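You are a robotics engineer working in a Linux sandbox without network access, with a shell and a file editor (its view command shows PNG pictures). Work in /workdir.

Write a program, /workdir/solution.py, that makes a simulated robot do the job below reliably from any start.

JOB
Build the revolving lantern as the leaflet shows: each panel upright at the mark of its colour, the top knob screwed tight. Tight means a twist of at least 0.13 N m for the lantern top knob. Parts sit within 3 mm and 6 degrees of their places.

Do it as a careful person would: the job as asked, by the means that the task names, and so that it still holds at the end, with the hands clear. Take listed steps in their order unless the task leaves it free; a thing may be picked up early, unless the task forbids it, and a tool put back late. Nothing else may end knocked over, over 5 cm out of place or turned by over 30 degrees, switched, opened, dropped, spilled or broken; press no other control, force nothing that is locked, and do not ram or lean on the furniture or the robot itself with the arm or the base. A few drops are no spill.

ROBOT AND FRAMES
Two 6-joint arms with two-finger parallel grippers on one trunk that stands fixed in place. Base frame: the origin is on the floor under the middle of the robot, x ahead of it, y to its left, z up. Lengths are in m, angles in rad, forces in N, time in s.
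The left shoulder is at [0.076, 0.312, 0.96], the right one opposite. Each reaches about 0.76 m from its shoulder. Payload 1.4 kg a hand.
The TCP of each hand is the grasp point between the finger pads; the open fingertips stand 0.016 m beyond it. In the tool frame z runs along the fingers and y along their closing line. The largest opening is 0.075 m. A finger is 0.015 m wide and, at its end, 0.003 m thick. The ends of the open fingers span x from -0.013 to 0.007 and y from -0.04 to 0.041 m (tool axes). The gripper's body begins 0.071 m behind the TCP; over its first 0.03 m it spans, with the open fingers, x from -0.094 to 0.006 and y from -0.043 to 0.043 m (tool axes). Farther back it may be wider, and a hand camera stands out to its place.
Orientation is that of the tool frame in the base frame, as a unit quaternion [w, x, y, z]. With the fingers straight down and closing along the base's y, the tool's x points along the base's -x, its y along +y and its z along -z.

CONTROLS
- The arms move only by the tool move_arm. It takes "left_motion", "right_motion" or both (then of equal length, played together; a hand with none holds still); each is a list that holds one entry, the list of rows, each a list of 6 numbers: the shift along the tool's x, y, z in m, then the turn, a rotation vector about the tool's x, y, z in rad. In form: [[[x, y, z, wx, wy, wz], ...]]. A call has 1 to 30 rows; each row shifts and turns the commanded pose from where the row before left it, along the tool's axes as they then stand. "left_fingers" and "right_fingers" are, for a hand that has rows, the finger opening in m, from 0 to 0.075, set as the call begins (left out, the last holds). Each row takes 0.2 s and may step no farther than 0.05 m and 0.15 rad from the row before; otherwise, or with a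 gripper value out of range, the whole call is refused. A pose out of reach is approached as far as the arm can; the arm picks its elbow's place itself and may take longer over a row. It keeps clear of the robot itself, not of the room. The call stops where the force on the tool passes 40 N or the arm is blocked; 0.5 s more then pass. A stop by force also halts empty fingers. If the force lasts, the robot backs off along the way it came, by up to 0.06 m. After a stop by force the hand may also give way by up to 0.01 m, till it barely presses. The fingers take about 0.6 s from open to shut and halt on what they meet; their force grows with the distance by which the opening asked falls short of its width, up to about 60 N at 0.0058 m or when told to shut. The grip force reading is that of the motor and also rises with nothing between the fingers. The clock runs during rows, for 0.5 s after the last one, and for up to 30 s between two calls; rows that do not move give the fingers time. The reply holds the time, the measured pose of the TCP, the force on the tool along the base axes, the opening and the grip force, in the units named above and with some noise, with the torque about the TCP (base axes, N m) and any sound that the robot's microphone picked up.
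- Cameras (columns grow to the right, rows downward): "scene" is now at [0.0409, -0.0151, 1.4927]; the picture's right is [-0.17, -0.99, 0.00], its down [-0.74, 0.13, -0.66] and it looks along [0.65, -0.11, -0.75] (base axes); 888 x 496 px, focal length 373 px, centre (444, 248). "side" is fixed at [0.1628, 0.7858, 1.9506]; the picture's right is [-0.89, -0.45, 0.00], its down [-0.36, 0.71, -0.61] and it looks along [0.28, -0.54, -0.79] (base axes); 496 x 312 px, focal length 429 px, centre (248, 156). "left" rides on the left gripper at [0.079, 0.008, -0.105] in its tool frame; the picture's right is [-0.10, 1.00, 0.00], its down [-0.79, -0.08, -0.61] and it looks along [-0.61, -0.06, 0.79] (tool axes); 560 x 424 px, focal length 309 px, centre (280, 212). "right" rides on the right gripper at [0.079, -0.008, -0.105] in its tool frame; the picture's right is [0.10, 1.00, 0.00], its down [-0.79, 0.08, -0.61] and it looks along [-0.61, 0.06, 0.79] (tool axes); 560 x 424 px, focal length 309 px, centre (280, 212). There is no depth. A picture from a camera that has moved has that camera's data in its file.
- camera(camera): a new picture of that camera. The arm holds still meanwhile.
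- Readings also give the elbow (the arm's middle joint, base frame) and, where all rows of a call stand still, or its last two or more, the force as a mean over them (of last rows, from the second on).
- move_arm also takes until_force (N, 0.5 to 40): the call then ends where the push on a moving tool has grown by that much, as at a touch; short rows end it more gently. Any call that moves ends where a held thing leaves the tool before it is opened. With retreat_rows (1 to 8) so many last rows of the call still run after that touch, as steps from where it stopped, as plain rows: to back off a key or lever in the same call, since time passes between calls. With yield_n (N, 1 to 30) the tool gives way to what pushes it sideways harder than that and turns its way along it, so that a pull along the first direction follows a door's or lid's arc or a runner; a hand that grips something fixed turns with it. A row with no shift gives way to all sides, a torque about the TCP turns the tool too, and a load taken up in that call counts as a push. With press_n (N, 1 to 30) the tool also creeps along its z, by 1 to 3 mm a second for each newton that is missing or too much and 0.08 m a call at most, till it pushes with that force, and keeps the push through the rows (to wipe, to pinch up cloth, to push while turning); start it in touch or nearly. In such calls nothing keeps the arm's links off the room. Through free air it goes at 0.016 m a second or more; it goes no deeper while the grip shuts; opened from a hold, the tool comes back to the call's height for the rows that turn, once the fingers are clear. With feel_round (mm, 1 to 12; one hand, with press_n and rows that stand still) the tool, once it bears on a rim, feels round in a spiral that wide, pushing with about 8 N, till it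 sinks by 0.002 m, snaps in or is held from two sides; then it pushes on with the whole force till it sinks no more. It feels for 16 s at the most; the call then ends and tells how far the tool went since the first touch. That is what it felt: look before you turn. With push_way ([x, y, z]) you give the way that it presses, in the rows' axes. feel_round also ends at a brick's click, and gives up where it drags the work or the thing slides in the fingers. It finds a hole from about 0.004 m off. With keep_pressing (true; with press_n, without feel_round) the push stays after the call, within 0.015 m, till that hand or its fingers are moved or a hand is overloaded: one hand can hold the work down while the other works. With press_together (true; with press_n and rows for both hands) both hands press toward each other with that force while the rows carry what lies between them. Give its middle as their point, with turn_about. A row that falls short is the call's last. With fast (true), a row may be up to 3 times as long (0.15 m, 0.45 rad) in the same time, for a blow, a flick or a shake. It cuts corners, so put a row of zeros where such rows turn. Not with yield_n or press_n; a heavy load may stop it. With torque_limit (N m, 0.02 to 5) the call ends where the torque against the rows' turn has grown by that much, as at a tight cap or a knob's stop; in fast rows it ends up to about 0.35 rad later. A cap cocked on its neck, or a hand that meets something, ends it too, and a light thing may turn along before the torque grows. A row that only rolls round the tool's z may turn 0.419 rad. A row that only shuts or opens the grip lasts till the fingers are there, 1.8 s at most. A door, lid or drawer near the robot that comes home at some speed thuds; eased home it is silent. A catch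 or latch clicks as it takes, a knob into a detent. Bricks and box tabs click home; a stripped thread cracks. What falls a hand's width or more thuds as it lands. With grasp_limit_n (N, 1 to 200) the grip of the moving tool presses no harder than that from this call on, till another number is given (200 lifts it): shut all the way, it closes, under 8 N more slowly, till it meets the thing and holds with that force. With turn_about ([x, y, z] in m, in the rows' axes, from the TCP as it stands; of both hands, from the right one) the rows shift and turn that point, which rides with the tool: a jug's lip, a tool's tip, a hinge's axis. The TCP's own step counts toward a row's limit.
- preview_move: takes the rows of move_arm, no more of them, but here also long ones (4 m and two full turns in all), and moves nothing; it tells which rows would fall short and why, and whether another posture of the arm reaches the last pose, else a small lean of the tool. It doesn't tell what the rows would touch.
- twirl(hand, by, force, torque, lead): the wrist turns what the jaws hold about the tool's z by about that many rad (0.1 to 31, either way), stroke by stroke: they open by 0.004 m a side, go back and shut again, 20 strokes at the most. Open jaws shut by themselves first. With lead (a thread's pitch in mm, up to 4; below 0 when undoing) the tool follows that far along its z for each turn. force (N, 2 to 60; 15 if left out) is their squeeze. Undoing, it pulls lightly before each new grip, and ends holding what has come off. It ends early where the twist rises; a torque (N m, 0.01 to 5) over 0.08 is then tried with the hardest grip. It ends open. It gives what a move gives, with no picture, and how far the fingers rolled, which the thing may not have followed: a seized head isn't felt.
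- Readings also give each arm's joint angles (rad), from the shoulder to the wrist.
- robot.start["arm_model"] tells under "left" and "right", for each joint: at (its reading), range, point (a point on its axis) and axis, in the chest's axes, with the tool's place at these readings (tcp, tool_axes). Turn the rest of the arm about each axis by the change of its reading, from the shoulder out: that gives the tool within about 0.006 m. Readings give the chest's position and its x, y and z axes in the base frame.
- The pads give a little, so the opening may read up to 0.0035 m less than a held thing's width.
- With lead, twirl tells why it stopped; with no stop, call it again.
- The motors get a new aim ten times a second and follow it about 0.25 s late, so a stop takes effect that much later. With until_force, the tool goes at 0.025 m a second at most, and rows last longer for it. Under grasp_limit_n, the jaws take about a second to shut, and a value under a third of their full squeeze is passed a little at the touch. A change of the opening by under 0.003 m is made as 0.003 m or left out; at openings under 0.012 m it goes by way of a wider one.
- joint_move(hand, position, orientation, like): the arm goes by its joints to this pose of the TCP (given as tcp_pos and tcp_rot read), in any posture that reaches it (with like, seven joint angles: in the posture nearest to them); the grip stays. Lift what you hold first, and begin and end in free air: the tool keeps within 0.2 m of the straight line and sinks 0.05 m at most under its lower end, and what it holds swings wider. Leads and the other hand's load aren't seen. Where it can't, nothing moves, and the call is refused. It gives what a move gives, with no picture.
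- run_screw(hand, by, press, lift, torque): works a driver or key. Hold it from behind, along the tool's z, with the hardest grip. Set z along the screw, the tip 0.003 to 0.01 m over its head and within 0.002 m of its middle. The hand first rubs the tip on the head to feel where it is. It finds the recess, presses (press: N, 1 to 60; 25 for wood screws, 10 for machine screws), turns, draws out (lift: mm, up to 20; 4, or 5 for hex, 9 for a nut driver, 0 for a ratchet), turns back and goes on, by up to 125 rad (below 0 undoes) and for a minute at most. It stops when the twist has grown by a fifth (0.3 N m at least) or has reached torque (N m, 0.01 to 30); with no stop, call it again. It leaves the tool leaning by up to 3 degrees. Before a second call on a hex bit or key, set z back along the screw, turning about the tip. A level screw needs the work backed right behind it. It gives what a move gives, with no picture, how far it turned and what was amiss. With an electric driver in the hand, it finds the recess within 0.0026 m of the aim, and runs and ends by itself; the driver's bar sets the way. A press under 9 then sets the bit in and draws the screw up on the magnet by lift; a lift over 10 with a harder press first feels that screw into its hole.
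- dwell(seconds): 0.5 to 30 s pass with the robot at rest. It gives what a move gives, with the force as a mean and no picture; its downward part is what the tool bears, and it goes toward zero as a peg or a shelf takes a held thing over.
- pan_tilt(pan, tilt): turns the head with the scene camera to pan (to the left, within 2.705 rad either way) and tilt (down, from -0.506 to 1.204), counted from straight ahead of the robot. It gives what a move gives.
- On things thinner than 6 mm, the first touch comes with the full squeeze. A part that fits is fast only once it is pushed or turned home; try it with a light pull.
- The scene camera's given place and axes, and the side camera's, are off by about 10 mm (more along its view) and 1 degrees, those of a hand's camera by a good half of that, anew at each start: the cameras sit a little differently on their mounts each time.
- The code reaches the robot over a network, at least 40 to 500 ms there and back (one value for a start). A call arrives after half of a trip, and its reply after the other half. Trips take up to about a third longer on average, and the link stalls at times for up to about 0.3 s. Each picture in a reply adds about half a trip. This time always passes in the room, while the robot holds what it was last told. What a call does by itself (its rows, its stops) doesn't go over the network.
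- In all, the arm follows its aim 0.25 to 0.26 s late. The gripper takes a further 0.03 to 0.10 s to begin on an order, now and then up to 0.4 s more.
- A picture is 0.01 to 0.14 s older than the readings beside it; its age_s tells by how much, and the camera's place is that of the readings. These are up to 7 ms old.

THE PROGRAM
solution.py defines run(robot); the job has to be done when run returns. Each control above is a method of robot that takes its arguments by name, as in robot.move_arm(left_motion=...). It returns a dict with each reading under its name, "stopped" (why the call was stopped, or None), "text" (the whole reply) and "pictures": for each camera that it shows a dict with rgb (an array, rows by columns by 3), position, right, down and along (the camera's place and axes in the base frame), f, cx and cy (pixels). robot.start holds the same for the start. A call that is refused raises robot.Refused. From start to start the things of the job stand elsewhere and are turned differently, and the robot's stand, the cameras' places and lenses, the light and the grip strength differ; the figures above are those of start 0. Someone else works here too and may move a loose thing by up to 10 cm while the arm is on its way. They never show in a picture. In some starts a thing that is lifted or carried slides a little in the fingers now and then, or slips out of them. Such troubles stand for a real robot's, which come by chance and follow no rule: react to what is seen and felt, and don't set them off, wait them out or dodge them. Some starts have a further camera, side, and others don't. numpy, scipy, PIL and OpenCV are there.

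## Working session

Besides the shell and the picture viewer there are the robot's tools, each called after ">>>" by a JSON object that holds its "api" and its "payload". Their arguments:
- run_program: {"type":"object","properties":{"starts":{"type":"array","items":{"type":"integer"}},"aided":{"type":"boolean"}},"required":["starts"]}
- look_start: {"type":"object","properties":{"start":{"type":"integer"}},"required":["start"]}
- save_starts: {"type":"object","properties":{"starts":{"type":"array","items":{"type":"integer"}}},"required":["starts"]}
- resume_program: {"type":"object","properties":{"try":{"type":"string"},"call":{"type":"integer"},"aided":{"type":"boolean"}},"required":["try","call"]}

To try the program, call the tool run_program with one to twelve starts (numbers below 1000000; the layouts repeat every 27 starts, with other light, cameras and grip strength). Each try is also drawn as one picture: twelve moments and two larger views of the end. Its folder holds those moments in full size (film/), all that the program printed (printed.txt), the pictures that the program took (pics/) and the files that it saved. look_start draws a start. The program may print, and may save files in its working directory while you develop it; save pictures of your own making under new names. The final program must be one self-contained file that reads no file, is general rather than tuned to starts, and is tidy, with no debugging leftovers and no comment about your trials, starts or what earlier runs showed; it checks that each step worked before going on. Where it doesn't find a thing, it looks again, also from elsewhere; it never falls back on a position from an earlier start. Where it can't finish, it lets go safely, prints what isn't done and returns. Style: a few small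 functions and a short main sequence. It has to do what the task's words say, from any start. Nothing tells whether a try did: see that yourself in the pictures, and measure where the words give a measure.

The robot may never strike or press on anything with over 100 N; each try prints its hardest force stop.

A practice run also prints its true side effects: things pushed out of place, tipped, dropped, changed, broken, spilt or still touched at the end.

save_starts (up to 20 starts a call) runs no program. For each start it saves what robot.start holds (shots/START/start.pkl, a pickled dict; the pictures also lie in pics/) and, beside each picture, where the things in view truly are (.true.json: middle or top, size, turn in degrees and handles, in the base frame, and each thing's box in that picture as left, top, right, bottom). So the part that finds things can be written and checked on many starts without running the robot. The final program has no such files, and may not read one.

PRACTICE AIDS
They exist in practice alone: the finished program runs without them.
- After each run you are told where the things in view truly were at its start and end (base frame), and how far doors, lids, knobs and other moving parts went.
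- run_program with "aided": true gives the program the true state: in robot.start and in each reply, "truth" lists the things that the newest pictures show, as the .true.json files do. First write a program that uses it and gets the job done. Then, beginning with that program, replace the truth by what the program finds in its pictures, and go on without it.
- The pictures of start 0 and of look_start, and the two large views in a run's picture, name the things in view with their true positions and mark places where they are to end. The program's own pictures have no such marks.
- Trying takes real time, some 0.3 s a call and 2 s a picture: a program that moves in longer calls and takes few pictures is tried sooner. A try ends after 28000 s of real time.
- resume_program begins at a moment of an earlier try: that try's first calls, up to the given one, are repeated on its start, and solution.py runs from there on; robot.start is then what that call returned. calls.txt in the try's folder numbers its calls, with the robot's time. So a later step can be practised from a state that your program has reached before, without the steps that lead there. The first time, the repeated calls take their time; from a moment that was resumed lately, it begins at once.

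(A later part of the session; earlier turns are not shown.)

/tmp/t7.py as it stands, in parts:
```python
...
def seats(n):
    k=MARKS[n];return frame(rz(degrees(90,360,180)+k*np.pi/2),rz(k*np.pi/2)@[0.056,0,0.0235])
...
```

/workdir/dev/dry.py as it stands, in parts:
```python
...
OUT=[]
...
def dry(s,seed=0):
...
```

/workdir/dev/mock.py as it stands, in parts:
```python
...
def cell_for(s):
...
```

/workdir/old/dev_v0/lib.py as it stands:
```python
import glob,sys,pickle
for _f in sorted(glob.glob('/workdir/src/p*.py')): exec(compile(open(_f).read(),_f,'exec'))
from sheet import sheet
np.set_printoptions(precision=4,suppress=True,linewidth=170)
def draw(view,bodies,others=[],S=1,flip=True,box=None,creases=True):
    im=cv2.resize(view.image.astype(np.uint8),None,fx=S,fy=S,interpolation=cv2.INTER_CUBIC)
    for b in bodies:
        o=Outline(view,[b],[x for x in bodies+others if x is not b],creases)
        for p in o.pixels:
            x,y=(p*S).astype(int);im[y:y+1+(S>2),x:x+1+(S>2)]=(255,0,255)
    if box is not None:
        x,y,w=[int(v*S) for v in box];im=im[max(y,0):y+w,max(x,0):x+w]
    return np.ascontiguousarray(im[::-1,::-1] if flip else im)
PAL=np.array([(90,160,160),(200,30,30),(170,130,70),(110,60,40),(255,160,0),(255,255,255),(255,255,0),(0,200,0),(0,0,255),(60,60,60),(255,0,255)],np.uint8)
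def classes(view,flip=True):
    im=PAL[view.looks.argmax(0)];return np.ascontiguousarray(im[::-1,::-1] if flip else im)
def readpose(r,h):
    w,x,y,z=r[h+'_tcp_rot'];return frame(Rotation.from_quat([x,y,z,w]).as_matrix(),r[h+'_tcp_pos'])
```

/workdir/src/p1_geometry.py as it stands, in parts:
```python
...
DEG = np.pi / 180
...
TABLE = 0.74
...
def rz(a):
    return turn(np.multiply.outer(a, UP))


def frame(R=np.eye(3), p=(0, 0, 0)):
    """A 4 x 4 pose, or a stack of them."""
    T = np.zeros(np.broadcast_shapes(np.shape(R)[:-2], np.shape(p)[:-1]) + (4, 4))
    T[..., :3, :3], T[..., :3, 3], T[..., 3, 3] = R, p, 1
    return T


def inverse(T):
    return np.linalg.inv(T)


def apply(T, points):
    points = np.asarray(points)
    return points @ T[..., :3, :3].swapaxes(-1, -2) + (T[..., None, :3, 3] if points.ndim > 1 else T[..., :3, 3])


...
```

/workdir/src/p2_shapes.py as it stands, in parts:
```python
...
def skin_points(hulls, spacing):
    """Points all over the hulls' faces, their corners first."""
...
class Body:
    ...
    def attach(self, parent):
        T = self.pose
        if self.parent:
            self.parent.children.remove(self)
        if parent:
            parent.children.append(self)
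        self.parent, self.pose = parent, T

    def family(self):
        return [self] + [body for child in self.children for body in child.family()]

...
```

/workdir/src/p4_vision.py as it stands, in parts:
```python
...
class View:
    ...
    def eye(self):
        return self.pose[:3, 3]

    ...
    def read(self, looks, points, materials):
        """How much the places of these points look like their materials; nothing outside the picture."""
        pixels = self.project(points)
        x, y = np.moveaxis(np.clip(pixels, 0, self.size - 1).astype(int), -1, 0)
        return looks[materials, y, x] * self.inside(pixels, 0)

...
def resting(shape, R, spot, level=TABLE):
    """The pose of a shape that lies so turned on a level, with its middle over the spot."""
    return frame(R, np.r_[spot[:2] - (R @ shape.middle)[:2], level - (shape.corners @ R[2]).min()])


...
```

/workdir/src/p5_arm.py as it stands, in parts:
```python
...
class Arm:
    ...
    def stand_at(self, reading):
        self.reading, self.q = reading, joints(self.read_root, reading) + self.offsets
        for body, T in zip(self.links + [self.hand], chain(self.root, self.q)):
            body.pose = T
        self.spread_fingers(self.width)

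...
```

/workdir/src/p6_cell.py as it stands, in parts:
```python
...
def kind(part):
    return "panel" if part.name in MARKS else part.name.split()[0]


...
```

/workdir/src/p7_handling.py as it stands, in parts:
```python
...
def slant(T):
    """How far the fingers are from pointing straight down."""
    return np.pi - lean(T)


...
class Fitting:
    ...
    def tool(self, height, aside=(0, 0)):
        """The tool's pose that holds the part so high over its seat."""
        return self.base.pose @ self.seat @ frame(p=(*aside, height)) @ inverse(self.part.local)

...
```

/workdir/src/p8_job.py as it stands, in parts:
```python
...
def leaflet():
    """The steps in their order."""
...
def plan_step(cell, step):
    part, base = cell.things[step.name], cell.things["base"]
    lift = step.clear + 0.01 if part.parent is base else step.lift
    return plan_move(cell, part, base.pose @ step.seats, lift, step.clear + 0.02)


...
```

View /tmp/a.jpg

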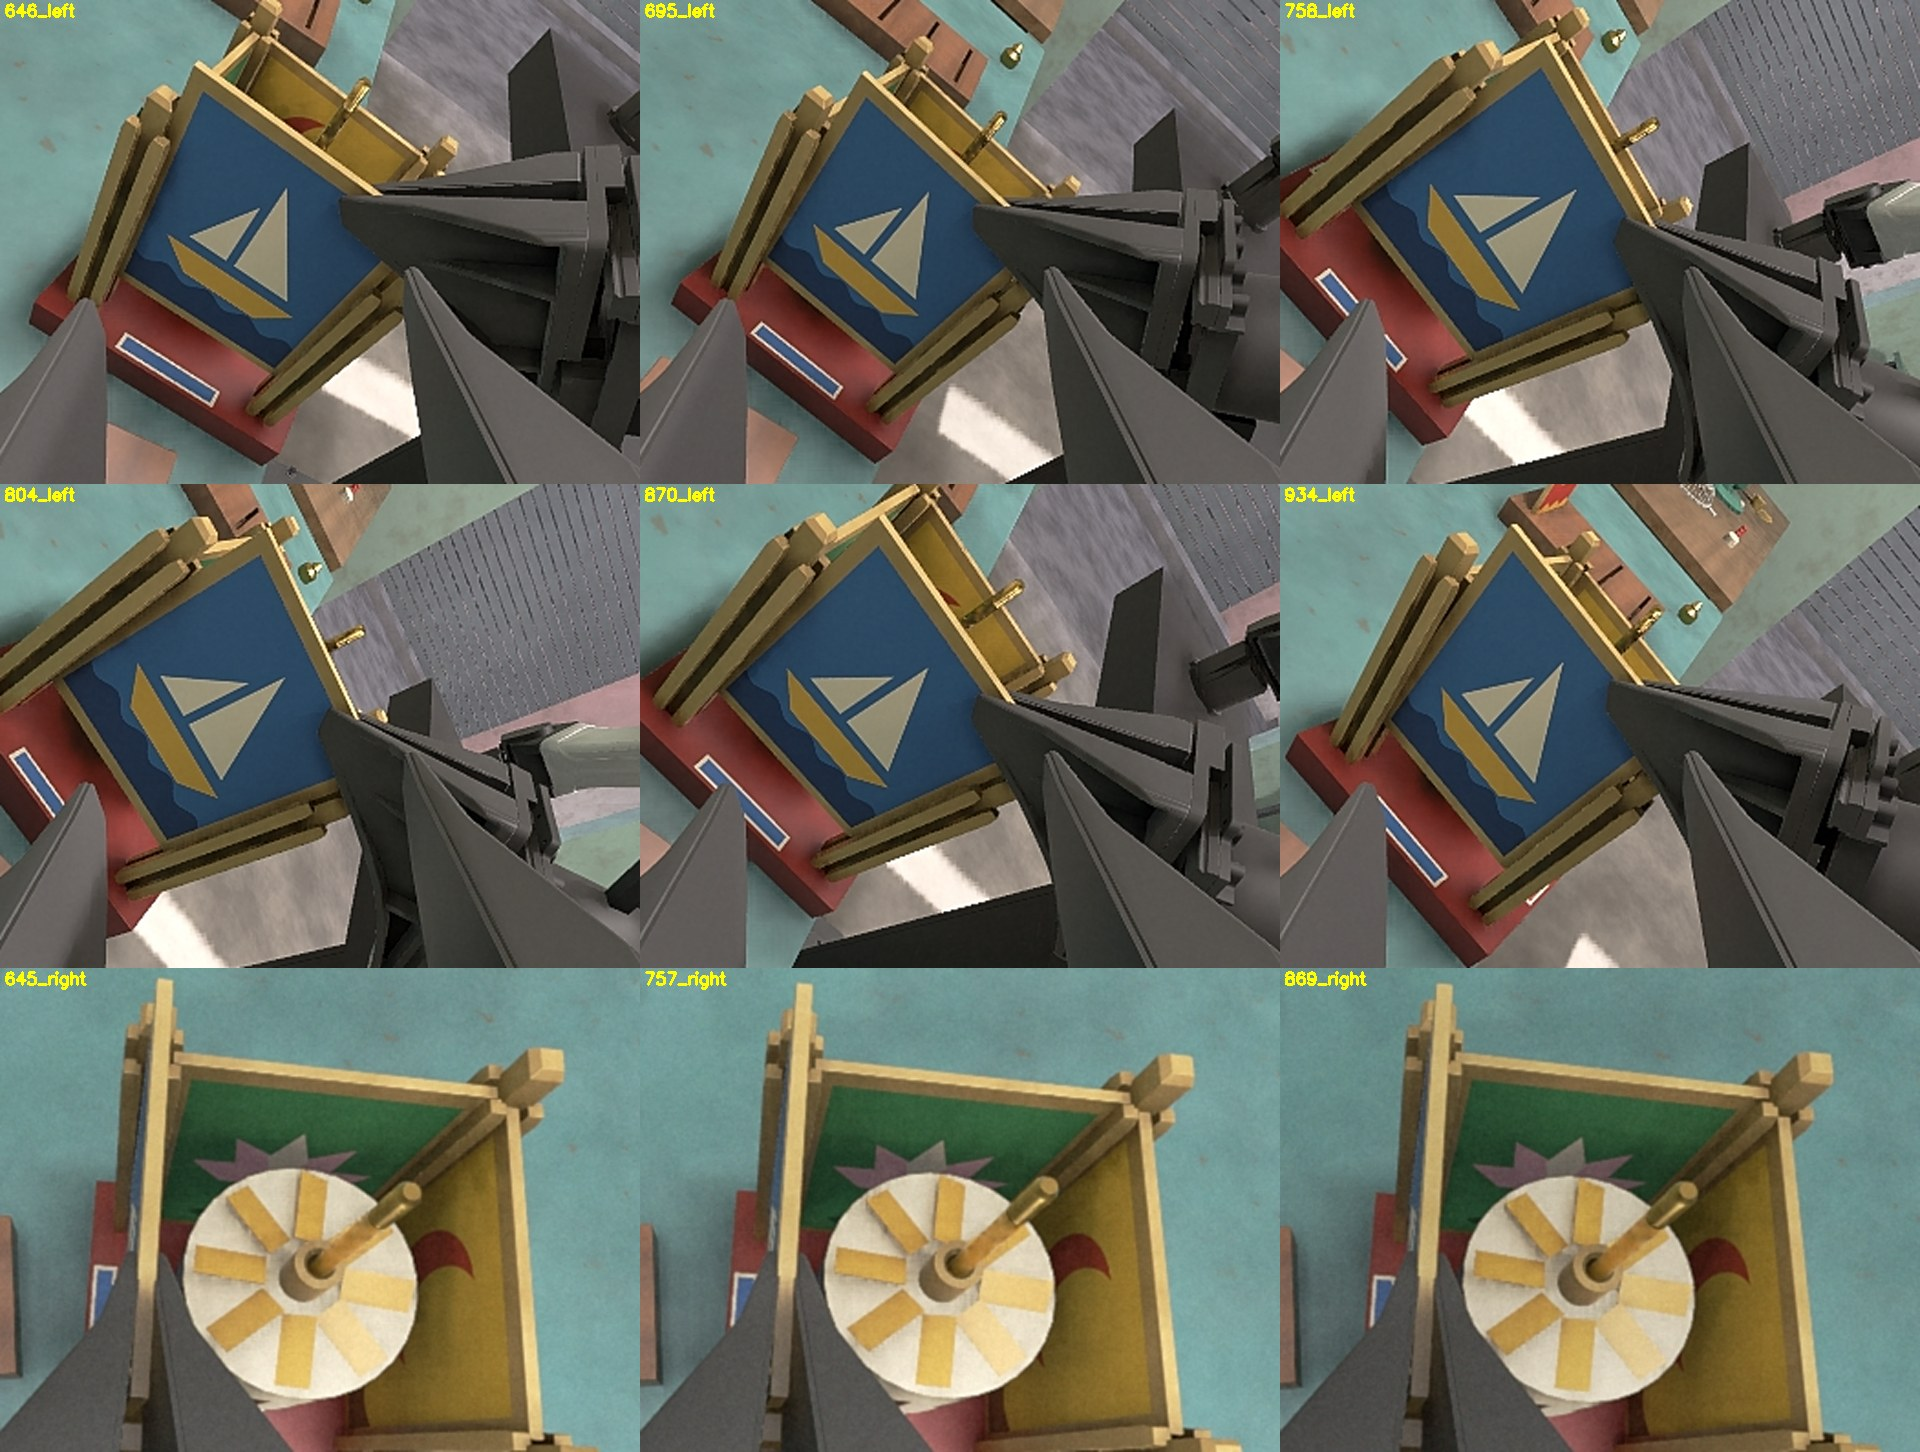

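```bash
cd /workdir; cat src/p2_shapes.py src/p3_parts.py; cat dev/dry.py dev/mock.py
```

```text
# ---------------------------------------------------------------- shapes

MATERIALS = ["table", "red", "wood", "block", "brass", "white", "yellow", "green", "blue", "grey", "other"]
M = {name: i for i, name in enumerate(MATERIALS)}


def box(material, *levels, at=(0, 0)):
    """A convex stack of rectangles: levels are (z, half width, half depth) in mm."""
    return material, np.array([(at[0] + i * a, at[1] + j * b, z)
                               for z, a, b in levels for i in (-1, 1) for j in (-1, 1)]) * MM


def lathe(material, *levels, at=(0, 0), sides=24):
    """A convex stack of circles: levels are (z, radius) in mm."""
    angles = np.arange(sides) * 2 * np.pi / sides
    return material, np.array([(at[0] + 1.005 * r * np.cos(a), at[1] + 1.005 * r * np.sin(a), z)
                               for z, r in levels for a in angles]) * MM


def patch(material, z, a, b, at=(0, 0)):
    """A flat mark or the mouth of a hole."""
    return box(material, (z, a, b), (z + 0.04, a, b), at=at)


def disc(z, r, at=(0, 0)):
    """The mouth of a round hole."""
    return lathe("other", (z, r), (z + 0.04, r), at=at)


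def quarter(solid, k):
    return solid[0], solid[1] @ rz(k * np.pi / 2).T


def edge_points(hull, spacing):
    """Along each edge: points, the edge's way, its faces' normals, a flat mark's normal, the spacing, the sharpness."""
    flat = hull.max_bound - hull.min_bound < 0.5 * MM
    for i, neighbours in enumerate(hull.neighbors):
        for corner, j in enumerate(neighbours):
            m, n = hull.equations[i, :3], hull.equations[j, :3]
            a, b = hull.points[np.delete(hull.simplices[i], corner)]
            length = norm(b - a)
            if i < j and m @ n < 0.9999 and length > 0.3 * MM:
                count = max(1, round(length / spacing))
                for t in (np.arange(count) + 0.5) / count:
                    yield np.r_[a + t * (b - a), (b - a) / length, m, n, flat, length / count, m @ n < 0.7]


def skin_points(hulls, spacing):
    """Points all over the hulls' faces, their corners first."""
    points = [hull.points[hull.vertices] for hull in hulls]
    for a, b, c in np.vstack([hull.points[hull.simplices] for hull in hulls]):
        steps = np.linspace(0, 1, int(2 * max(norm(b - a), norm(c - a), norm(c - b)) / spacing) + 2)
        points.append(np.array([a + u * (b - a) + v * (c - a) for u in steps for v in steps if u + v < 1.001]))
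    return thinned(np.vstack(points), spacing)


class Shape:
    """Convex solids, with points on their edges for fitting and on their faces for keeping clear."""

    def __init__(self, solids, spacing=2.5 * MM, skin=5 * MM):
        hulls = [ConvexHull(points) for _, points in solids]
        faces = [np.unique(h.equations.round(7), axis=0) for h in hulls]
        most = max(map(len, faces))
        self.solids = solids
        self.planes = np.array([np.vstack([f] + [f[:1]] * (most - len(f))) for f in faces])
        self.material = np.array([M[name] for name, _ in solids])
        self.centres = np.array([(h.min_bound + h.max_bound) / 2 for h in hulls])
        self.radii = np.array([norm(h.points - c).max() for h, c in zip(hulls, self.centres)])
        self.corners = np.vstack([points for _, points in solids])
        self.middle = (self.corners.min(0) + self.corners.max(0)) / 2
        self.skin = skin_points(hulls, skin)
        rows = np.array([row for hull in hulls for row in edge_points(hull, spacing)])
        self.points, self.tangents, self.sides = rows[:, :3], rows[:, 3:6], rows[:, 6:12].reshape(-1, 2, 3)
        self.flat, self.length = rows[:, 12:15], rows[:, 15]
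        self.sharp = (rows[:, 16] > 0) & ~self.flat.any(1)

    def cast(self, origin, rays):
        """How far each unit ray goes till it meets the shape, and the material there."""
        to = self.centres - origin
        along = rays @ to.T
        i, k = np.nonzero((to ** 2).sum(1) - along ** 2 < self.radii ** 2)
        depth = np.full(along.shape, np.inf)
        rate = np.einsum("npk,nk->np", self.planes[k, :, :3], rays[i]) + 1e-12
        t = -(self.planes @ np.r_[origin, 1])[k] / rate
        enter, leave = np.where(rate < 0, t, -np.inf).max(1), np.where(rate > 0, t, np.inf).min(1)
        depth[i, k] = np.where((enter < leave) & (enter > 0), enter, np.inf)
        return depth.min(1), self.material[depth.argmin(1)]


class Body:
    """A shape at a place. It moves with its parent, if it has one."""

    def __init__(self, name, shape, local=np.eye(4), parent=None):
        self.name, self.shape, self.local, self.parent, self.children = name, shape, local, None, []
        self.attach(parent)
        self.local = local

    @property
    def pose(self):
        return self.parent.pose @ self.local if self.parent else self.local

    @pose.setter
    def pose(self, T):
        self.local = inverse(self.parent.pose) @ T if self.parent else T

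    @property
    def middle(self):
        return apply(self.pose, self.shape.middle)

    def attach(self, parent):
        T = self.pose
        if self.parent:
            self.parent.children.remove(self)
        if parent:
            parent.children.append(self)
        self.parent, self.pose = parent, T

    def family(self):
        return [self] + [body for child in self.children for body in child.family()]

    def cast(self, origin, rays):
        T = self.pose
        return self.shape.cast((origin - T[:3, 3]) @ T[:3, :3], rays @ T[:3, :3])


def cast(bodies, origin, rays):
    """Per ray: the distance to the nearest body, its material and its number (-1 for none)."""
    depth, material, owner = np.full(len(rays), np.inf), np.full(len(rays), M["other"]), np.full(len(rays), -1)
    for number, body in enumerate(bodies):
        d, m = body.cast(origin, rays)
        nearer = d < depth
        depth[nearer], material[nearer], owner[nearer] = d[nearer], m[nearer], number
    return depth, material, owner


def skin(bodies):
    return np.vstack([apply(body.pose, body.shape.skin) for body in bodies] + [np.zeros((0, 3))])


def thinned(points, spacing):
    return points[np.unique(np.round(points / spacing), axis=0, return_index=True)[1]]


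def padded(points, by):
    """Points that lie about so far round these."""
    ways = unit(np.array(list(itertools.product((-1, 0, 1), repeat=3))))
    return thinned(np.vstack(thinned(points, 0.012) + by * ways[:, None]), 0.01)


# ---------------------------------------------------------------- the kit and the arm (mm; z = 0 at a part's foot)

MARKS = {"yellow": 0, "green": 1, "blue": 2, "red": 3}


def base_shape():
    solids = [box("red", (0, 76, 76), (22, 76, 76)), disc(22, 16, (0, -26)),
              lathe("brass", (22, 2.9), (178, 2.9), (179.5, 1.8)), lathe("brass", (106.6, 6.9), (109.8, 6.9))]
    for colour, k in MARKS.items():
        flats = (patch("other", 22, 5.3, 5.3, (56, 56)), patch("white", 22, 5.9, 30.1, (68, 0)),
                 patch(colour, 22.1, 3.9, 28.1, (68, 0)))
        solids += [quarter(flat, k) for flat in flats]
    return Shape(solids, 4 * MM, 4 * MM)


def roof_shape():
    holes = (patch("other", 9, 5.6, 5.6, (56, 56)), patch("other", 9, 16, 16, (28, 28)))
    return Shape([box("red", (0, 73, 73), (9, 73, 73)), lathe("red", (9, 11.9), (24, 11.9)), disc(24, 3.6)]
                 + [quarter(hole, k) for hole in holes for k in range(4)], 4 * MM)


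def post_shape():
    rail = "wood", np.vstack([box("wood", (19, 3.1, 3.1), (129, 3.1, 3.1), at=(5.9, 5.9))[1],
                              box("wood", (15, 2.9, 2.9), (133, 2.9, 2.9), at=(6.1, 6.1))[1]])
    core = box("wood", (0, 3.3, 3.3), (2.5, 4.95, 4.95), (145.5, 4.95, 4.95), (148, 3.3, 3.3))
    return Shape([core] + [quarter(rail, k) for k in range(4)], skin=4 * MM)


def panel_shape(colour):
    faces = [box(colour, (6.3, 44.2, 0.02), (112.7, 44.2, 0.02), at=(0, side * 2.07)) for side in (-1, 1)]
    return Shape([box("wood", (0, 50.5, 2.05), (119, 50.5, 2.05))] + faces, 3 * MM)


def finger_shape(side):
    a, b, c = (6.08, 2.36, 16), (5.35, -0.1, 16), (-4.87, -0.1, 16.2)
    d, e, f = (7.0, 6.77, -12.32), (-14.6, -0.2, 5.4), (7.0, 0.3, -12.32)
    root = [(7.95, 20.69, -48), (-60.48, 2.38, -48), (7.95, 3, -48)]
    return Shape([("grey", np.array(points) * [1, side, 1] * MM) for points in ([a, b, c, d, e, f], [d, e, f] + root)],
                 1 * MM, 4 * MM)


def palm_shape(side):
    camera = box("grey", (-11, 11, 12), (11, 11, 12))[1] @ ry(38 * DEG)
    return Shape([box("grey", (-101, 50, 44), (-70, 50, 44), at=(-44, 0)),
                  box("grey", (-70, 48, 30), (-56, 48, 30), at=(-42, 0)),
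                  lathe("grey", (-200, 36), (-101, 32), at=(-44, 0), sides=8),
                  box("grey", (-121, 42, 5), (-109, 42, 5), at=(28, 6 * side)),
                  ("grey", camera + np.array([91, 9 * side, -121]) * MM)], 20 * MM, 8 * MM)


def link_shape(material, length, half_width):
    return Shape([box(material, (-40, half_width, half_width), (length + 40, half_width, half_width))], 0.1, 18 * MM)


SHAPES = {
    "base": base_shape(), "roof": roof_shape(), "post": post_shape(),
    "light": Shape([lathe("white", (0, 15), (15.8, 15)), lathe("brass", (16, 2), (21, 3.6), (30.5, 0.6))], 2 * MM, 4 * MM),
    "drum": Shape([lathe("white", (0, 40), (52, 40)), lathe("wood", (52, 7.9), (68, 7.9))], 3 * MM),
    "knob": Shape([lathe("brass", (0, 11), (2, 12.6), (15.7, 12.6), (20.5, 6.6)),
                   lathe("brass", (20.5, 6.6), (24.7, 7.7), (33, 0.8))], 1.5 * MM, 3 * MM),
    "stand": Shape([box("block", (0, 100, 40), (24, 100, 40))], 5 * MM, 6 * MM),
    "rack": Shape([box("block", (0, 65, 100), (26, 65, 100))], 5 * MM, 6 * MM),
    "leaflet": Shape([("white", np.vstack([box("white", (0, 1.5, 210))[1], box("white", (260, 1.5, 210), at=(158, 0))[1]]))],
                     10 * MM, 10 * MM),
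    **{colour: panel_shape(colour) for colour in [*MARKS, "other"]},
}
FINGERS = {side: finger_shape(side) for side in (1, -1)}
KNUCKLE = Shape([box("grey", (-70, 48, 12), (-48, 48, 12), at=(-41, 0))], 20 * MM, 8 * MM)
LINKS = [link_shape("white", 264, 40), link_shape("white", 252, 36), link_shape("grey", 70, 48)]


"""dev only: the planning of the whole job with perfect arms and eyes"""
import lib,os
from mock import *
def follow(self,poses,step=.03,fingers=None,rest=0,**o):
    if fingers is not None: self.width=fingers
    if self.leeway(np.array(poses)).min()<-0.02: OUT.append(f'!reach {self.name} {self.leeway(np.array(poses)).min():.2f} {sys._getframe(2).f_code.co_name} {sys._getframe(3).f_code.co_name}')
    self.stand_at(poses[-1]);self.aim=self.reading
def set_fingers(self,width,force=200):
    self.width=width or sys._getframe(1).f_locals['grip'].width*MM;self.stand_at(self.reading)
class V: pose=np.eye(4)
def find_again(cell,body):
    if not body.parent and 5*DEG<lean(body.pose)<40*DEG: body.pose=resting(body.shape,np.eye(3),body.middle)
    elif not body.parent: body.pose=resting(body.shape,body.pose[:3,:3],body.middle)
def refit(self,*a,**k): self.share=1;return True
Arm.follow=follow;Arm.set_fingers=set_fingers;Cell.view=lambda s,a=None:V();Cell.refit=refit
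lib.came_along=lambda *a:False;lib.find_again=find_again;lib.look_over=lambda c:c.make_room()
Fitting.sight=lambda s:1
LEE={}
_pick=lib.pick
def pick(c,plan):
    t=(righted(plan.part)@plan.grasp)[2,1]/DEG
    if kind(plan.part)=='panel' and abs(t)>1: OUT.append(f'tilt {plan.part.name} {abs(t):.0f}')
    _pick(c,plan)
lib.pick=pick
def release(self):
    LEE[self.part.name]=self.arm.leeway(stations(self.tool(0),self.top)).min();let_go(self.arm,parent=self.base);self.part.local=self.seat
Fitting.release=release
OUT=[]
def quiet(*a,**k):
    t=' '.join(map(str,a))
    if t.startswith('regrasp'): OUT.append('re-'+a[1]+'*'*a[-1])
    elif t.startswith('shift'): OUT.append('shift%s'%(a[1][[0,1,5]]*[100,100,1/DEG]).round().astype(int))
    elif not t.startswith(('  ',' reach')): OUT.append(t.replace('Trying again: ','?'))
lib.print=quiet;lib.show=lambda d:d
def dry(s,seed=0):
    c=cell_for(s);c.robot.Refused=KeyError;c.homes={b:(b.parent,b.local) for b in c.things.values()}
    p=c.robot.start['pictures']['scene'];c.table_edge=find_table_edge(View(p,camera_pose(p)))
    c.random=np.random.default_rng(seed);OUT.clear();LEE.clear();t=time.time()
    for step in leaflet():
        if not persist(c,try_step,step,tries=6): OUT.append(f'FAILED {step.name} {c.things[step.name].middle.round(3)}');break
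        if step.name in('light','knob'): OUT.append(f"at {c.things['base'].middle[:2].round(2)} {wrap(heading(c.things['base'].pose[:3,0]),np.pi/2)/DEG:.0f}")
        if step.name=='knob':
            try: OUT.append(f"arc {len(arc_round(c,c.nearest_arm(c.things['base'])))}")
            except Trouble: OUT.append('FAILED arc')
    return f'{s} edge {c.table_edge:.2f}: '+'; '.join(OUT)+' | '+' '.join(f'{k}={v:.2f}' for k,v in LEE.items() if v<.08)+f' | {time.time()-t:.0f}s'
if __name__=='__main__':
    from multiprocessing import Pool
    seed=int(sys.argv[2]) if len(sys.argv)>2 else 0
    def one(s): return dry(s,seed)
    with Pool(os.cpu_count()) as p:
        for r in p.imap_unordered(one,list(eval(sys.argv[1]))): print(r,flush=True)
from lib import *
class Dummy: pass
def cell_for(s):
    r=Dummy();r.start=pickle.load(open(f'/workdir/shots/{s}/start.pkl','rb'))
    c=Cell(r);k=0
    B=truth_bodies(s)
    for b in B:
        if b.name=='post': k+=1;b.name=f'post {k}'
        c.things[b.name]=b
    for b in B:
        if b.name.startswith('post'): b.attach(c.things['stand'])
        if b.name in MARKS: b.attach(c.things['rack'])
    for a in c.arms: a.stand_at(chain(a.root,a.parking)[-1]);a.aim=a.reading
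    return c
```

```bash
cd /workdir; cat src/p6_cell.py
```

```text
# ---------------------------------------------------------------- the workplace

STANDING, LYING = np.eye(3)[None], rz(degrees(0, 360, 30)) @ ry(-np.pi / 2)
TURNS = {"base": rz(degrees(0, 90, 10)), "stand": rz(degrees(0, 180, 10)), "rack": rz(degrees(0, 180, 10)),
         "leaflet": rz(degrees(-20, 21, 10)), "roof": rz(degrees(0, 90, 10)), "drum": STANDING, "light": STANDING,
         "knob": np.vstack([LYING, STANDING])}
# The knob stands, lies on its side, or lies with its point down.
KNOB_RESTS = np.vstack([STANDING, *(rz(degrees(0, 360, 10)) @ ry(-tilt * DEG) for tilt in (88, 114))])
HOLDERS = ("base", "stand", "rack")
TABLE_TOP = np.array([[0.2, -0.62], [0.98, 0.62]])
BACK = frame(p=(0, 0, -0.05))
WIDE, NEAR = (40, 20, 10, 5, 2.5, 2), (14, 7, 3.5, 2, 2)
LOOSE = {"post": (0.2, 0.2, 0.2, 0.7, 0.7, 0.7), "panel": (0.5, 0.5, 0.2, 2, 0.2, 0.5)}


def kind(part):
    return "panel" if part.name in MARKS else part.name.split()[0]


def rattle(block):
    """The plays of the parts that stand loosely in a block."""
    return [Play([part], part.pose, LOOSE[kind(part)]) for part in block.children if block.name != "base"]


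def unhidden(eyes, points, hiders):
    """Per eye, which share of the points it sees past the hiders."""
    return np.array([(cast(hiders, eye, unit(points - eye))[0] > norm(points - eye)).mean() for eye in eyes])


class Cell:
    """The robot and what it knows of the things on the table."""

    def __init__(self, robot):
        self.robot, self.arms = robot, [Arm(robot, name) for name in SIDE]
        self.things, self.homes, self.lost, self.tints, self.head_error = {}, {}, set(), {}, np.eye(4)
        self.random, self.table_edge, self.failed_grasps = np.random.default_rng(0), TABLE_TOP[0, 0], []

    def world(self):
        return list(dict.fromkeys([*self.things.values(), *(body for arm in self.arms for body in arm.bodies())]))

    def loose(self):
        """The things that rest on the table itself."""
        return [body for body in self.things.values() if not body.parent and body.name != "leaflet"]

    def apart_from(self, body):
        return [other for other in self.things.values() if other not in body.family()]

    def blocks_for(self, body):
        """What the body may have fallen onto."""
        return [] if body.name in HOLDERS else [self.things[name] for name in HOLDERS]

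    def obstacles(self, arm, *more):
        """All that the arm has to keep clear of; the other arm gets a wide berth."""
        own, other = arm.bodies(), self.other_arm(arm)
        berth = padded(skin([other.hand, *other.fingers, *other.knuckles, *other.links[1:]]), 0.04)
        return cKDTree(np.vstack([skin([body for body in self.world() if body not in own]), berth, *more]))

    def other_arm(self, arm):
        return self.arms[arm is self.arms[0]]

    def nearest_arm(self, body):
        return min(self.arms, key=lambda arm: norm(arm.root - body.middle))

    def view(self, arm=None):
        """A new picture from the arm's camera, or from the head's."""
        name = arm.name if arm else "scene"
        picture = self.robot.camera(camera=name)["pictures"][name]
        pose = arm.pose @ arm.mount if arm else self.head_error @ camera_pose(picture)
        view = View(picture, pose, self.tints.get(name))
        self.tints[name] = view.table_tint
        return view

    def travel(self, arm, goal, margin=0.015, **options):
        """Take the arm to the goal round all that is in the way, a little closer by it if need be."""
        obstacles = self.obstacles(arm)
        for less in (0, 4 * MM, 7 * MM):
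            route = arm.route(goal, obstacles, margin - less)
            if route:
                return arm.pass_through(route, **options)
        self.back_out(arm)
        raise Trouble(f"the {arm.name} arm finds no free way")

    def back_out(self, arm):
        """If the hand is among the things, draw it out the way that it came in."""
        things = cKDTree(skin([body for body in self.things.values() if body not in arm.bodies()]))
        if arm.clearance(arm.q[None], things, 0.01)[0] < 0.01:
            arm.line(shifted(arm.pose, 0.04 * UP) if arm.held else arm.pose @ BACK, 0.008)

    def make_room(self, arm=None):
        """Park the arms, but for this one. A parked arm hardly sags, so its reading tells what it is aimed at."""
        for other in self.random.permutation(self.arms):
            if other is not arm and np.abs(other.q - other.parking).max() > 0.15:
                self.travel(other, chain(other.root, other.parking)[-1], 0.025)
                other.aim = other.reading

    def vantages(self, arm, point, near, far, margin, *more):
        """Poses of the tool, clear of things, from which its camera sees the point."""
        uniform, count = self.random.uniform, 12000
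        ways = unit(self.random.normal(size=(count, 3)) * [1, 1, 0] + UP * uniform(0.3, 2, (count, 1)))
        R = rz(heading(ways)) @ ry(np.pi + np.arccos(ways[:, 2])) @ rz(uniform(-np.pi, np.pi, count)) @ ry(0.39)
        T = frame(R, point + ways * uniform(near, far, (count, 1)) - R @ arm.mount[:3, 3])
        T = T[(arm.leeway(T) > 0.1) & (norm(T[:, :2, 3] - arm.root[:2]) > 0.2) & (T[:, 0, 3] > 0.18)]
        obstacles, free = self.obstacles(arm, *more), T[:0]
        for batch in np.array_split(T, len(T) // 150 + 1):
            if len(batch) and len(free) < 25:
                free = np.vstack([free, batch[arm.clearance(joints(arm.root, batch), obstacles, margin) >= margin]])
        return free

    def refit(self, view, body, spread=(15, 15, 1.5, 0.5, 0.5, 15), reaches=WIDE[1:]):
        """Fit a thing on the table to the view. The match, or None if it is not about where it was."""
        before = [(part, part.local) for part in body.family()]
        match = fit([view], [on_table(body, spread)], self.world(), reaches)
        if rattle(body):
            match = fit([view], [on_table(body, (3, 3, 1.5, 0.5, 0.5, 3)), *rattle(body)], self.world(), (12, 6, 3, 2))
        self.share = match.share(*body.family())  # dev
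        if match.share(*body.family()) > (0.22 if body.name == "knob" else 0.5) and match.count(*body.family()) > 12:
            return match
        for part, local in before:
            part.local = local
        return None

    def rest(self, body, R):
        """Note that a thing rests so turned where it is, on the table or on a block."""
        body.pose = resting(body.shape, R, body.middle, level_at(body.middle, self.blocks_for(body)))

    def search(self, view, body, reach):
        """Put a thing where the view shows it best, within this reach of where it was. True if it fits there."""
        before = body.pose
        turns = np.vstack([TURNS.get(body.name, LYING), LYING[:12 * (body.name in ("light", "drum"))]])
        if body.name in HOLDERS:
            turns = rz(heading(before[:3, 0]) + degrees(-40, 41, 10))
        area = np.clip(body.middle[:2] + [[-reach], [reach]], *TABLE_TOP)
        if search(view, body, self.world(), turns, area, self.blocks_for(body)) < 0.3:
            body.pose = before
        return body.pose is not before


# ---------------------------------------------------------------- finding things

def tell_panels(cell, view, rack):
    scores = []
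    for panel in rack.children:
        others = [body for body in cell.world() + rack.family() if body is not panel]
        scores.append({colour: view.agreement([Body(colour, SHAPES[colour], panel.pose)], others, [colour])[0]
                       for colour in MARKS})
    order = max(itertools.permutations(MARKS), key=lambda order: sum(s[c] for s, c in zip(scores, order)))
    for panel, colour in zip(rack.children, order):
        panel.name, panel.shape = colour, SHAPES[colour]


def tell_marks(cell, view, base):
    """Turn the base's model by quarters till its marks have the colours that the picture shows."""
    others = [body for body in cell.world() if body is not base]
    base.pose = max(base.pose @ frame(rz(degrees(0, 360, 90))), key=lambda T: view.agreement(
        [Body("base", base.shape, T)], others, ["yellow", "green", "blue"])[0])


def discover(cell, view):
    """Find what is not yet known of the kit, anywhere on the table; a block is found with the parts in it."""
    for name in [name for name in TURNS if name not in cell.things]:
        body = Body(name, SHAPES[name])
        for k in range(4):
            if name == "stand":
                Body(f"post {k + 1}", SHAPES["post"], frame(p=((k - 1.5) * 48 * MM, 0, 10 * MM)), body)
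            if name == "rack":
                Body("panel", SHAPES["other"], frame(p=(0, (k - 1.5) * 50 * MM, 6 * MM)), body)
        if search(view, body, cell.world() + body.children, TURNS[name], TABLE_TOP) > 0.3:
            if name == "rack":
                tell_panels(cell, view, body)
            if name == "base":
                tell_marks(cell, view, body)
            cell.things.update({part.name: part for part in body.family()})


def find_table_edge(view):
    """How far ahead the table begins."""
    x, y = np.mgrid[0.1:0.5:0.002, -0.4:0.4:0.01]
    table = view.read(view.looks, np.dstack([x, y, 0 * x + TABLE]), M["table"]) > 0.5
    table = cv2.morphologyEx(table.astype(np.uint8), cv2.MORPH_OPEN, np.ones((7, 1)))
    return np.median(x[table.argmax(0), 0]) + 0.012


def close_views(cell, body, elevation=0.8):
    """Pictures of a thing from close by, taken with a free hand, each from another side."""
    arms = sorted((arm for arm in cell.arms if not arm.held), key=lambda arm: norm(arm.root - body.middle))
    for attempt, arm in enumerate([arms[0], arms[0], arms[-1]]):
        cell.make_room(arm)
        poses = cell.vantages(arm, body.middle, 0.22 + 0.04 * attempt, 0.36 + 0.06 * attempt, 0.04)
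        if len(poses):
            eyes = (poses @ arm.mount)[:, :3, 3]
            cost = np.abs(unit(eyes - body.middle)[:, 2] - elevation) + norm(eyes - body.middle)
            cost += (-0.1 if attempt else 0.1) * norm(joints(arm.root, poses) - arm.q)
            around = body.shape.corners[::3] + 0.01 * unit(body.shape.corners[::3] - body.shape.middle)
            cost -= 3 * unhidden(eyes, apply(body.pose, around), cell.apart_from(body))
            cell.travel(arm, poses[cost.argmin()], 0.03, fingers=0.075, rest=1)
            yield cell.view(arm)


def wide_views(cell):
    """Pictures of the whole table: from the head, and then from each free hand, high up."""
    cell.make_room()
    yield cell.view()
    for arm, y in itertools.product(cell.arms, (0.3, -0.05)):
        poses = cell.vantages(arm, np.array([0.52, y * SIDE[arm.name], TABLE]), 0.4, 0.55, 0.05)
        poses = poses[poses[:, 2, 3] > TABLE + 0.23]
        if len(poses) and not arm.held:
            cell.make_room(arm)
            cell.travel(arm, poses[(poses @ arm.mount)[:, 2, 2].argmin()], 0.04, fingers=0.075, rest=1)
            yield cell.view(arm)


def inspect(cell, body):
    """Find a thing round where it was, from close by. True if it is found."""
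    for view in close_views(cell, body):
        before = body.pose
        found = cell.search(view, body, 0.12) and cell.refit(view, body) or cell.refit(view, body)
        print(" inspect", body.name, bool(found), round(cell.share, 2), show(gap(before, body.pose)))  # dev
        debug(cell, view, f"inspect {body.name}")  # dev
        if found:
            cell.rest(body, body.pose[:3, :3])
            return True
        body.pose = before
    return False


def inspect_knob(cell, knob):
    """Likewise for the knob, whose ways of resting look alike from some sides: look till its outline leaves no doubt."""
    votes = np.zeros(len(KNOB_RESTS))
    for view in close_views(cell, knob, 0.6):
        before = knob.pose
        cell.search(view, knob, 0.12)
        overlaps = view.overlaps(knob, KNOB_RESTS)
        if overlaps.max() < 0.72:
            knob.pose = before
            print(" inspect knob none", overlaps.max().round(2))  # dev
            debug(cell, view, "inspect knob")  # dev
            continue
        votes += overlaps
        R = KNOB_RESTS[votes.argmax()]
        cell.rest(knob, R)
        cell.refit(view, knob, (10, 10, 1.5, 0.5, 0.5, 5))
        cell.rest(knob, knob.pose[:3, :3])
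        lead = votes.max() - votes[KNOB_RESTS[:, :, 2] @ R[:, 2] < np.cos(22 * DEG)].max()
        print(" inspect knob", overlaps.max().round(2), "lead", lead.round(3), "lean", round(lean(knob.pose) / DEG), round(cell.share, 2), knob.middle.round(3), [(t["centre"], t["tilt"]) for t in cell.robot.truth or [] if "knob" in t["name"]])  # dev
        debug(cell, view, "inspect knob")  # dev
        if lead > 0.04:
            break
    return votes.any()


def find_again(cell, body):
    """Find a thing that may have moved: round where it was, else anywhere on the table."""
    look = inspect_knob if body.name == "knob" else inspect
    if not (look(cell, body) or any(cell.search(view, body, 1.5) and look(cell, body) for view in wide_views(cell))):
        raise Trouble(f"the {body.name} is nowhere to be seen")


def look_over(cell):
    """See from the head whether all is where it was, and have a close look at what is not."""
    cell.make_room()
    view, moved = cell.view(), []
    for body in cell.loose():
        before = body.pose
        match = fit([view], [on_table(body, (3, 3, 1, 0.3, 0.3, 2))], cell.world(), (5, 3, 2))
        shift, body.pose = norm(body.pose[:3, 3] - before[:3, 3]), before
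        if match.count(*body.family()) > 4 and (match.share(*body.family()) < 0.3 or shift > 0.015):
            moved.append(body)
        print(f" [{body.name} {match.share(*body.family()):.2f}/{match.count(*body.family()):.0f} {shift * 1e3:.0f}]", end="")  # dev
    print()  # dev
    debug(cell, view, "look over")  # dev
    for body in moved:
        find_again(cell, body)


# ---------------------------------------------------------------- getting ready

def solve_calibration(cell, shots, mounts):
    """The base's pose, and per arm the root, the joints' offsets and the camera's mount that make all pictures agree.

    The wrists may be degrees off, yet with the hand straight ahead and down the TCP is within millimetres of its reading.
    """
    hands, angles, seen, weights = map(np.array, zip(*shots))
    read_roots, guess = np.array([arm.read_root for arm in cell.arms]), cell.things["base"].pose
    ahead = np.array([0, 0.2, 1.8, np.pi - 2, 0, 0])

    def unpack(x):
        offsets, shifts = x[:24].reshape(2, 2, 6)
        roots = read_roots + x[24:30].reshape(2, 3)
        roots += (chain(read_roots, ahead)[-1] - chain(read_roots, ahead + offsets)[-1])[:, :3, 3]
        base = frame(rz(heading(guess[:3, 0]) + x[-1]), [*guess[:2, 3] + x[-3:-1], TABLE])
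        return base, roots, offsets, np.array([mount for mount, _ in mounts]) @ nudge(shifts)

    def misses(x):
        base, roots, offsets, placed = unpack(x)
        cameras = chain(roots[hands], angles + offsets[hands])[-1] @ placed[hands]
        return np.concatenate([np.ravel(offsets / np.repeat([0.006, 0.06], 3)), x[24:30] / (4 * MM),
                               *(weight @ shift for (_, weight), shift in zip(mounts, x[12:24].reshape(2, 6))),
                               np.einsum("nij,nj->ni", weights, gap(cameras @ seen, base)).ravel()])

    result = least_squares(misses, np.zeros(33), loss="soft_l1", f_scale=2, x_scale=0.01)
    print(" worst", np.abs(result.fun).max().round(1), (result.x[24:30] * 1e3).round())  # dev
    if np.abs(result.fun).max() > 9 or np.abs(result.x[24:30]).max() > 14 * MM:
        raise Trouble("the pictures of the base contradict each other")
    return unpack(result.x)


def whitener(information, floor):
    """The matrix that turns a miss into standard deviations; floor (mm, degrees) is what a fit can't do better than."""
    covariance = 0.25 * np.linalg.inv(information + np.eye(6)) + np.diag(np.repeat(np.multiply(floor, [MM, DEG]), 3) ** 2)
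    return np.linalg.cholesky(np.linalg.inv(covariance)).T


def find_mount(arm, view):
    """Where the camera truly sits on the hand, by the fingers in its picture, and how well that is known."""
    play = Play([view], view.pose, (4, 4, 9, 0.4, 0.4, 0.4))
    match = fit([view], [play], arm.bodies(), (30, 15, 8, 4, 2.5), fixed=arm.fingers)
    prior = np.diag((play.spread * np.repeat([MM, DEG], 3)) ** -2)
    return inverse(arm.pose) @ view.pose, whitener(match.information + prior / 4, (0.3, 0.02))


def varied(arm, poses, count):
    """So many of the poses, as unlike each other as can be, in an order that keeps the way short."""
    q = joints(arm.root, poses) * [2, 2, 2, 1, 1, 0.6]
    chosen, tour = [np.argmin(norm(joints(arm.root, poses) - arm.q))], []
    while len(chosen) < count:
        chosen.append(np.argmax(norm(q[:, None] - q[chosen]).min(1)))
    while chosen:
        tour.append(chosen.pop(np.argmin(norm(q[chosen] - q[tour[-1]])) if tour else 0))
    return poses[tour]


def sighting(cell, view, reach):
    """The base's pose in a camera that may be degrees off, and the matrix that weighs a miss of it."""
    base, spread = cell.things["base"], (25, 25, 25, 4, 4, 5)
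    before = base.middle
    match = cell.refit(view, base, spread, WIDE) or cell.search(view, base, reach) and cell.refit(view, base, spread, WIDE)
    debug(cell, view, "calibrate")  # dev
    if not match or norm(base.middle - before) > reach:
        raise Trouble("the base is not to be seen where it was")
    to_middle = np.kron(np.eye(2), base.pose[:3, :3])
    to_middle[:3, 3:] = np.cross(base.pose[:3, :3].T, base.middle - base.pose[:3, 3]).T
    return inverse(view.pose) @ base.pose, whitener(to_middle.T @ match.information @ to_middle, (1, 0.15))


def calibrate(cell):
    """Look at the base from several sides with each hand, to learn how the readings differ from the truth."""
    base, shots = cell.things["base"], []
    mounts = [(arm.mount, np.eye(6) * 100) for arm in cell.arms]
    for k, arm in enumerate(cell.arms):
        cell.make_room(arm)
        for n, pose in enumerate(varied(arm, cell.vantages(arm, base.pose[:3, 3] + 0.04 * UP, 0.26, 0.44, 0.055), 5)):
            cell.travel(arm, pose, 0.045, fingers=0.075, rest=1)
            view = cell.view(arm)
            if n == 0:
                mounts[k] = find_mount(arm, view)
            shots.append((k, arm.q - arm.offsets, *sighting(cell, view, 0.04 if n else 0.08)))
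            base.pose, *corrections = solve_calibration(cell, shots, mounts)
            for one, *correction in zip(cell.arms, *corrections):
                one.root, one.offsets, one.mount = correction
                one.stand_at(one.reading)
    print("calibration", [((arm.offsets / DEG).round(1), ((arm.root - arm.read_root) * 1e3).round()) for arm in cell.arms], base.pose[:3, 3], heading(base.pose[:3, 0]) / DEG)  # dev
    truth(cell, "base")  # dev


def calibrate_head(cell, bodies):
    """Learn how the head's camera truly sits, by bodies whose places are known."""
    cell.make_room()
    view = cell.view()
    before = view.pose
    for _ in range(2):
        fit([view], [Play([view], view.pose, (10, 10, 15, 1, 1, 1))], cell.world(), WIDE[1:], fixed=bodies)
    cell.head_error = view.pose @ inverse(before) @ cell.head_error
    print("head", show(gap(before, view.pose)))  # dev
    return view


def raise_arms(cell):
    """Swing the arms up and aside, and turn the head to the table."""
    for arm in cell.arms:
        raised = np.minimum(arm.q + [0, -0.2, 0, 0.05, 0, 0], HIGHEST - 0.06)
        arm.pass_through([arm.q, raised, arm.parking])
    cell.robot.pan_tilt(pan=0, tilt=1.0)


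def discover_all(cell, names):
    """Look the table over, from more and more places, till these things are found."""
    for view in wide_views(cell):
        discover(cell, view)
        debug(cell, view, "survey")  # dev
        if names <= cell.things.keys():
            return
    raise Trouble(f"not to be seen: {', '.join(names - cell.things.keys())}")


def survey(cell):
    """Find the kit, and calibrate the arms and the cameras by it."""
    cell.things = {}
    discover_all(cell, {"base"})
    calibrate(cell)
    calibrate_head(cell, [cell.things["base"]])
    cell.things = {"base": cell.things["base"]}
    discover_all(cell, TURNS.keys() - {"leaflet"})
    for body in cell.loose()[1:]:
        find_again(cell, body)
    cell.homes = {body: (body.parent, body.local) for body in cell.things.values()}
    view = calibrate_head(cell, [body for body in cell.things.values() if body.name != "leaflet"])
    cell.table_edge = find_table_edge(view)
```

```bash
cd /workdir; ls shots | sort -n | tr '\n' ' '; cat dev/ed.py; python3 - <<'E'
s=open('/workdir/dev/dry.py').read()
s=s.replace("def release(self):\n","""def exact(bodies,others):
    pts=np.vstack([apply(b.pose,skin_points([ConvexHull(p) for _,p in b.shape.solids],1.2e-3)) for b in bodies]);best=(1,'')
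    for o in others:
        p=apply(inverse(o.pose),pts);d=(np.einsum('spk,nk->nsp',o.shape.planes[...,:3],p)+o.shape.planes[...,3]).max(-1).min()
        best=min(best,(d,o.name))
    return best
def release(self):
    if kind(self.part) in('panel','post'):
        self.arm.stand_at(self.tool(0));d=exact(self.arm.fingers,[b for b in self.base.family() if b is not self.part])
        if d[0]<0.005: OUT.append(f'GAP {self.part.name} {d[1]} {d[0]*1e3:.1f} slant {slant(self.arm.pose)/DEG:.0f}')
""")
open('/workdir/dev/dry.py','w').write(s)
E
```

```text
0 1 2 3 4 5 6 7 8 9 10 11 12 13 14 15 16 17 18 19 20 21 22 23 24 25 26 27 28 29 32 37 39 43 def sub(p,*pairs):
    s=open(p).read()
    for a,b in pairs:
        assert a in s,(p,a)
        s=s.replace(a,b)
    open(p,'w').write(s)
def between(p,a,b,new):
    s=open(p).read();i=s.index(a);j=s.index(b,i) if b else len(s)
    open(p,'w').write(s[:i]+new+s[j:])
P={int(f[5]):f for f in sorted(__import__("glob").glob("src/p*.py"))}
```

>>> {"api": "save_starts", "payload": {"starts": [79]}}

```text
shots/79: start.pkl, pics/000_scene.true.json, pics/000_right.true.json, pics/000_left.true.json, pics/000_side.true.json
```

```bash
cd /workdir/dev; time OMP_NUM_THREADS=1 python3 dry.py '[79,25,2,6]'
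```

```text
25 edge 0.32: re-knob*; re-knob; shift[ -2 -14  36]; ?the left arm finds no free way.; at [0.39 0.11] -5; shift[21  2  0]; tilt red 3; at [ 0.39 -0.1 ] -5; arc 31 |  | 73s
79 edge 0.33: re-knob*; re-knob; shift[ -3 -13  36]; ?the left arm finds no free way.; at [0.4 0.1] -5; shift[24  2  0]; tilt red 3; at [ 0.4  -0.14] -5; arc 31 | green=0.08 | 74s
2 edge 0.30: re-knob*; re-knob; shift[ 2 17 17]; at [ 0.38 -0.07] -5; tilt red 7; at [ 0.38 -0.07] -5; arc 31 |  | 37s
6 edge 0.33: re-knob*; re-knob; shift[  6  12 -11]; at [ 0.4  -0.12] -5; at [ 0.4  -0.12] -5; arc 31 |  | 40s
real	2m0.492s
user	3m43.687s
sys	0m2.365s
```

```bash
cd /workdir/dev; cat > _r.py <<'E'
from dry import *
def setup(x,y,h):
    c=cell_for(79);c.robot.Refused=KeyError;c.homes={b:(b.parent,b.local) for b in c.things.values()};c.table_edge=0.305
    base=c.things['base'];base.pose=frame(rz(h*DEG),(x,y,TABLE))
    k=c.things['knob'];k.pose=resting(k.shape,np.eye(3),(0.358,-0.501))
    for st in leaflet():
        if st.name=='blue': return c,st
        p=c.things[st.name];p.attach(base);p.local=st.seats[0]
if __name__=='__main__':
  for x,y,h in (0.381,0.091,-96),(0.381,0.091,-95),(0.383,0.089,-96.5),(0.379,0.093,-97),(0.381,0.08,-96):
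    c,st=setup(x,y,h);t=time.time();plan=plan_step(c,st)
    if not plan: print(x,y,h,'no plan',time.time()-t);continue
    arm=plan.arm;arm.width=0.0041;arm.stand_at(plan.goal@plan.grasp)
    print(x,y,h,arm.name,'slant',round(slant(arm.pose)/DEG),'grasp',(plan.grasp[:3,3]*1e3).round(),exact(arm.fingers,c.things['base'].family()),time.time()-t)
E
OMP_NUM_THREADS=1 python3 _r.py
```

```text
0.381 0.091 -96 right slant 45 grasp [-32.   0. 113.] (np.float64(-0.002852268907563035), 'post 3') 0.7279682159423828
0.381 0.091 -95 right slant 45 grasp [-32.   0. 113.] (np.float64(-0.0028522689075631182), 'post 3') 0.6817591190338135
0.383 0.089 -96.5 right slant 45 grasp [-32.   0. 113.] (np.float64(-0.0028522689075630905), 'post 3') 0.6603915691375732
0.379 0.093 -97 no plan 0.061103105545043945
0.381 0.08 -96 right slant 45 grasp [-32.   0. 113.] (np.float64(-0.002852268907563257), 'post 3') 0.8218719959259033
```

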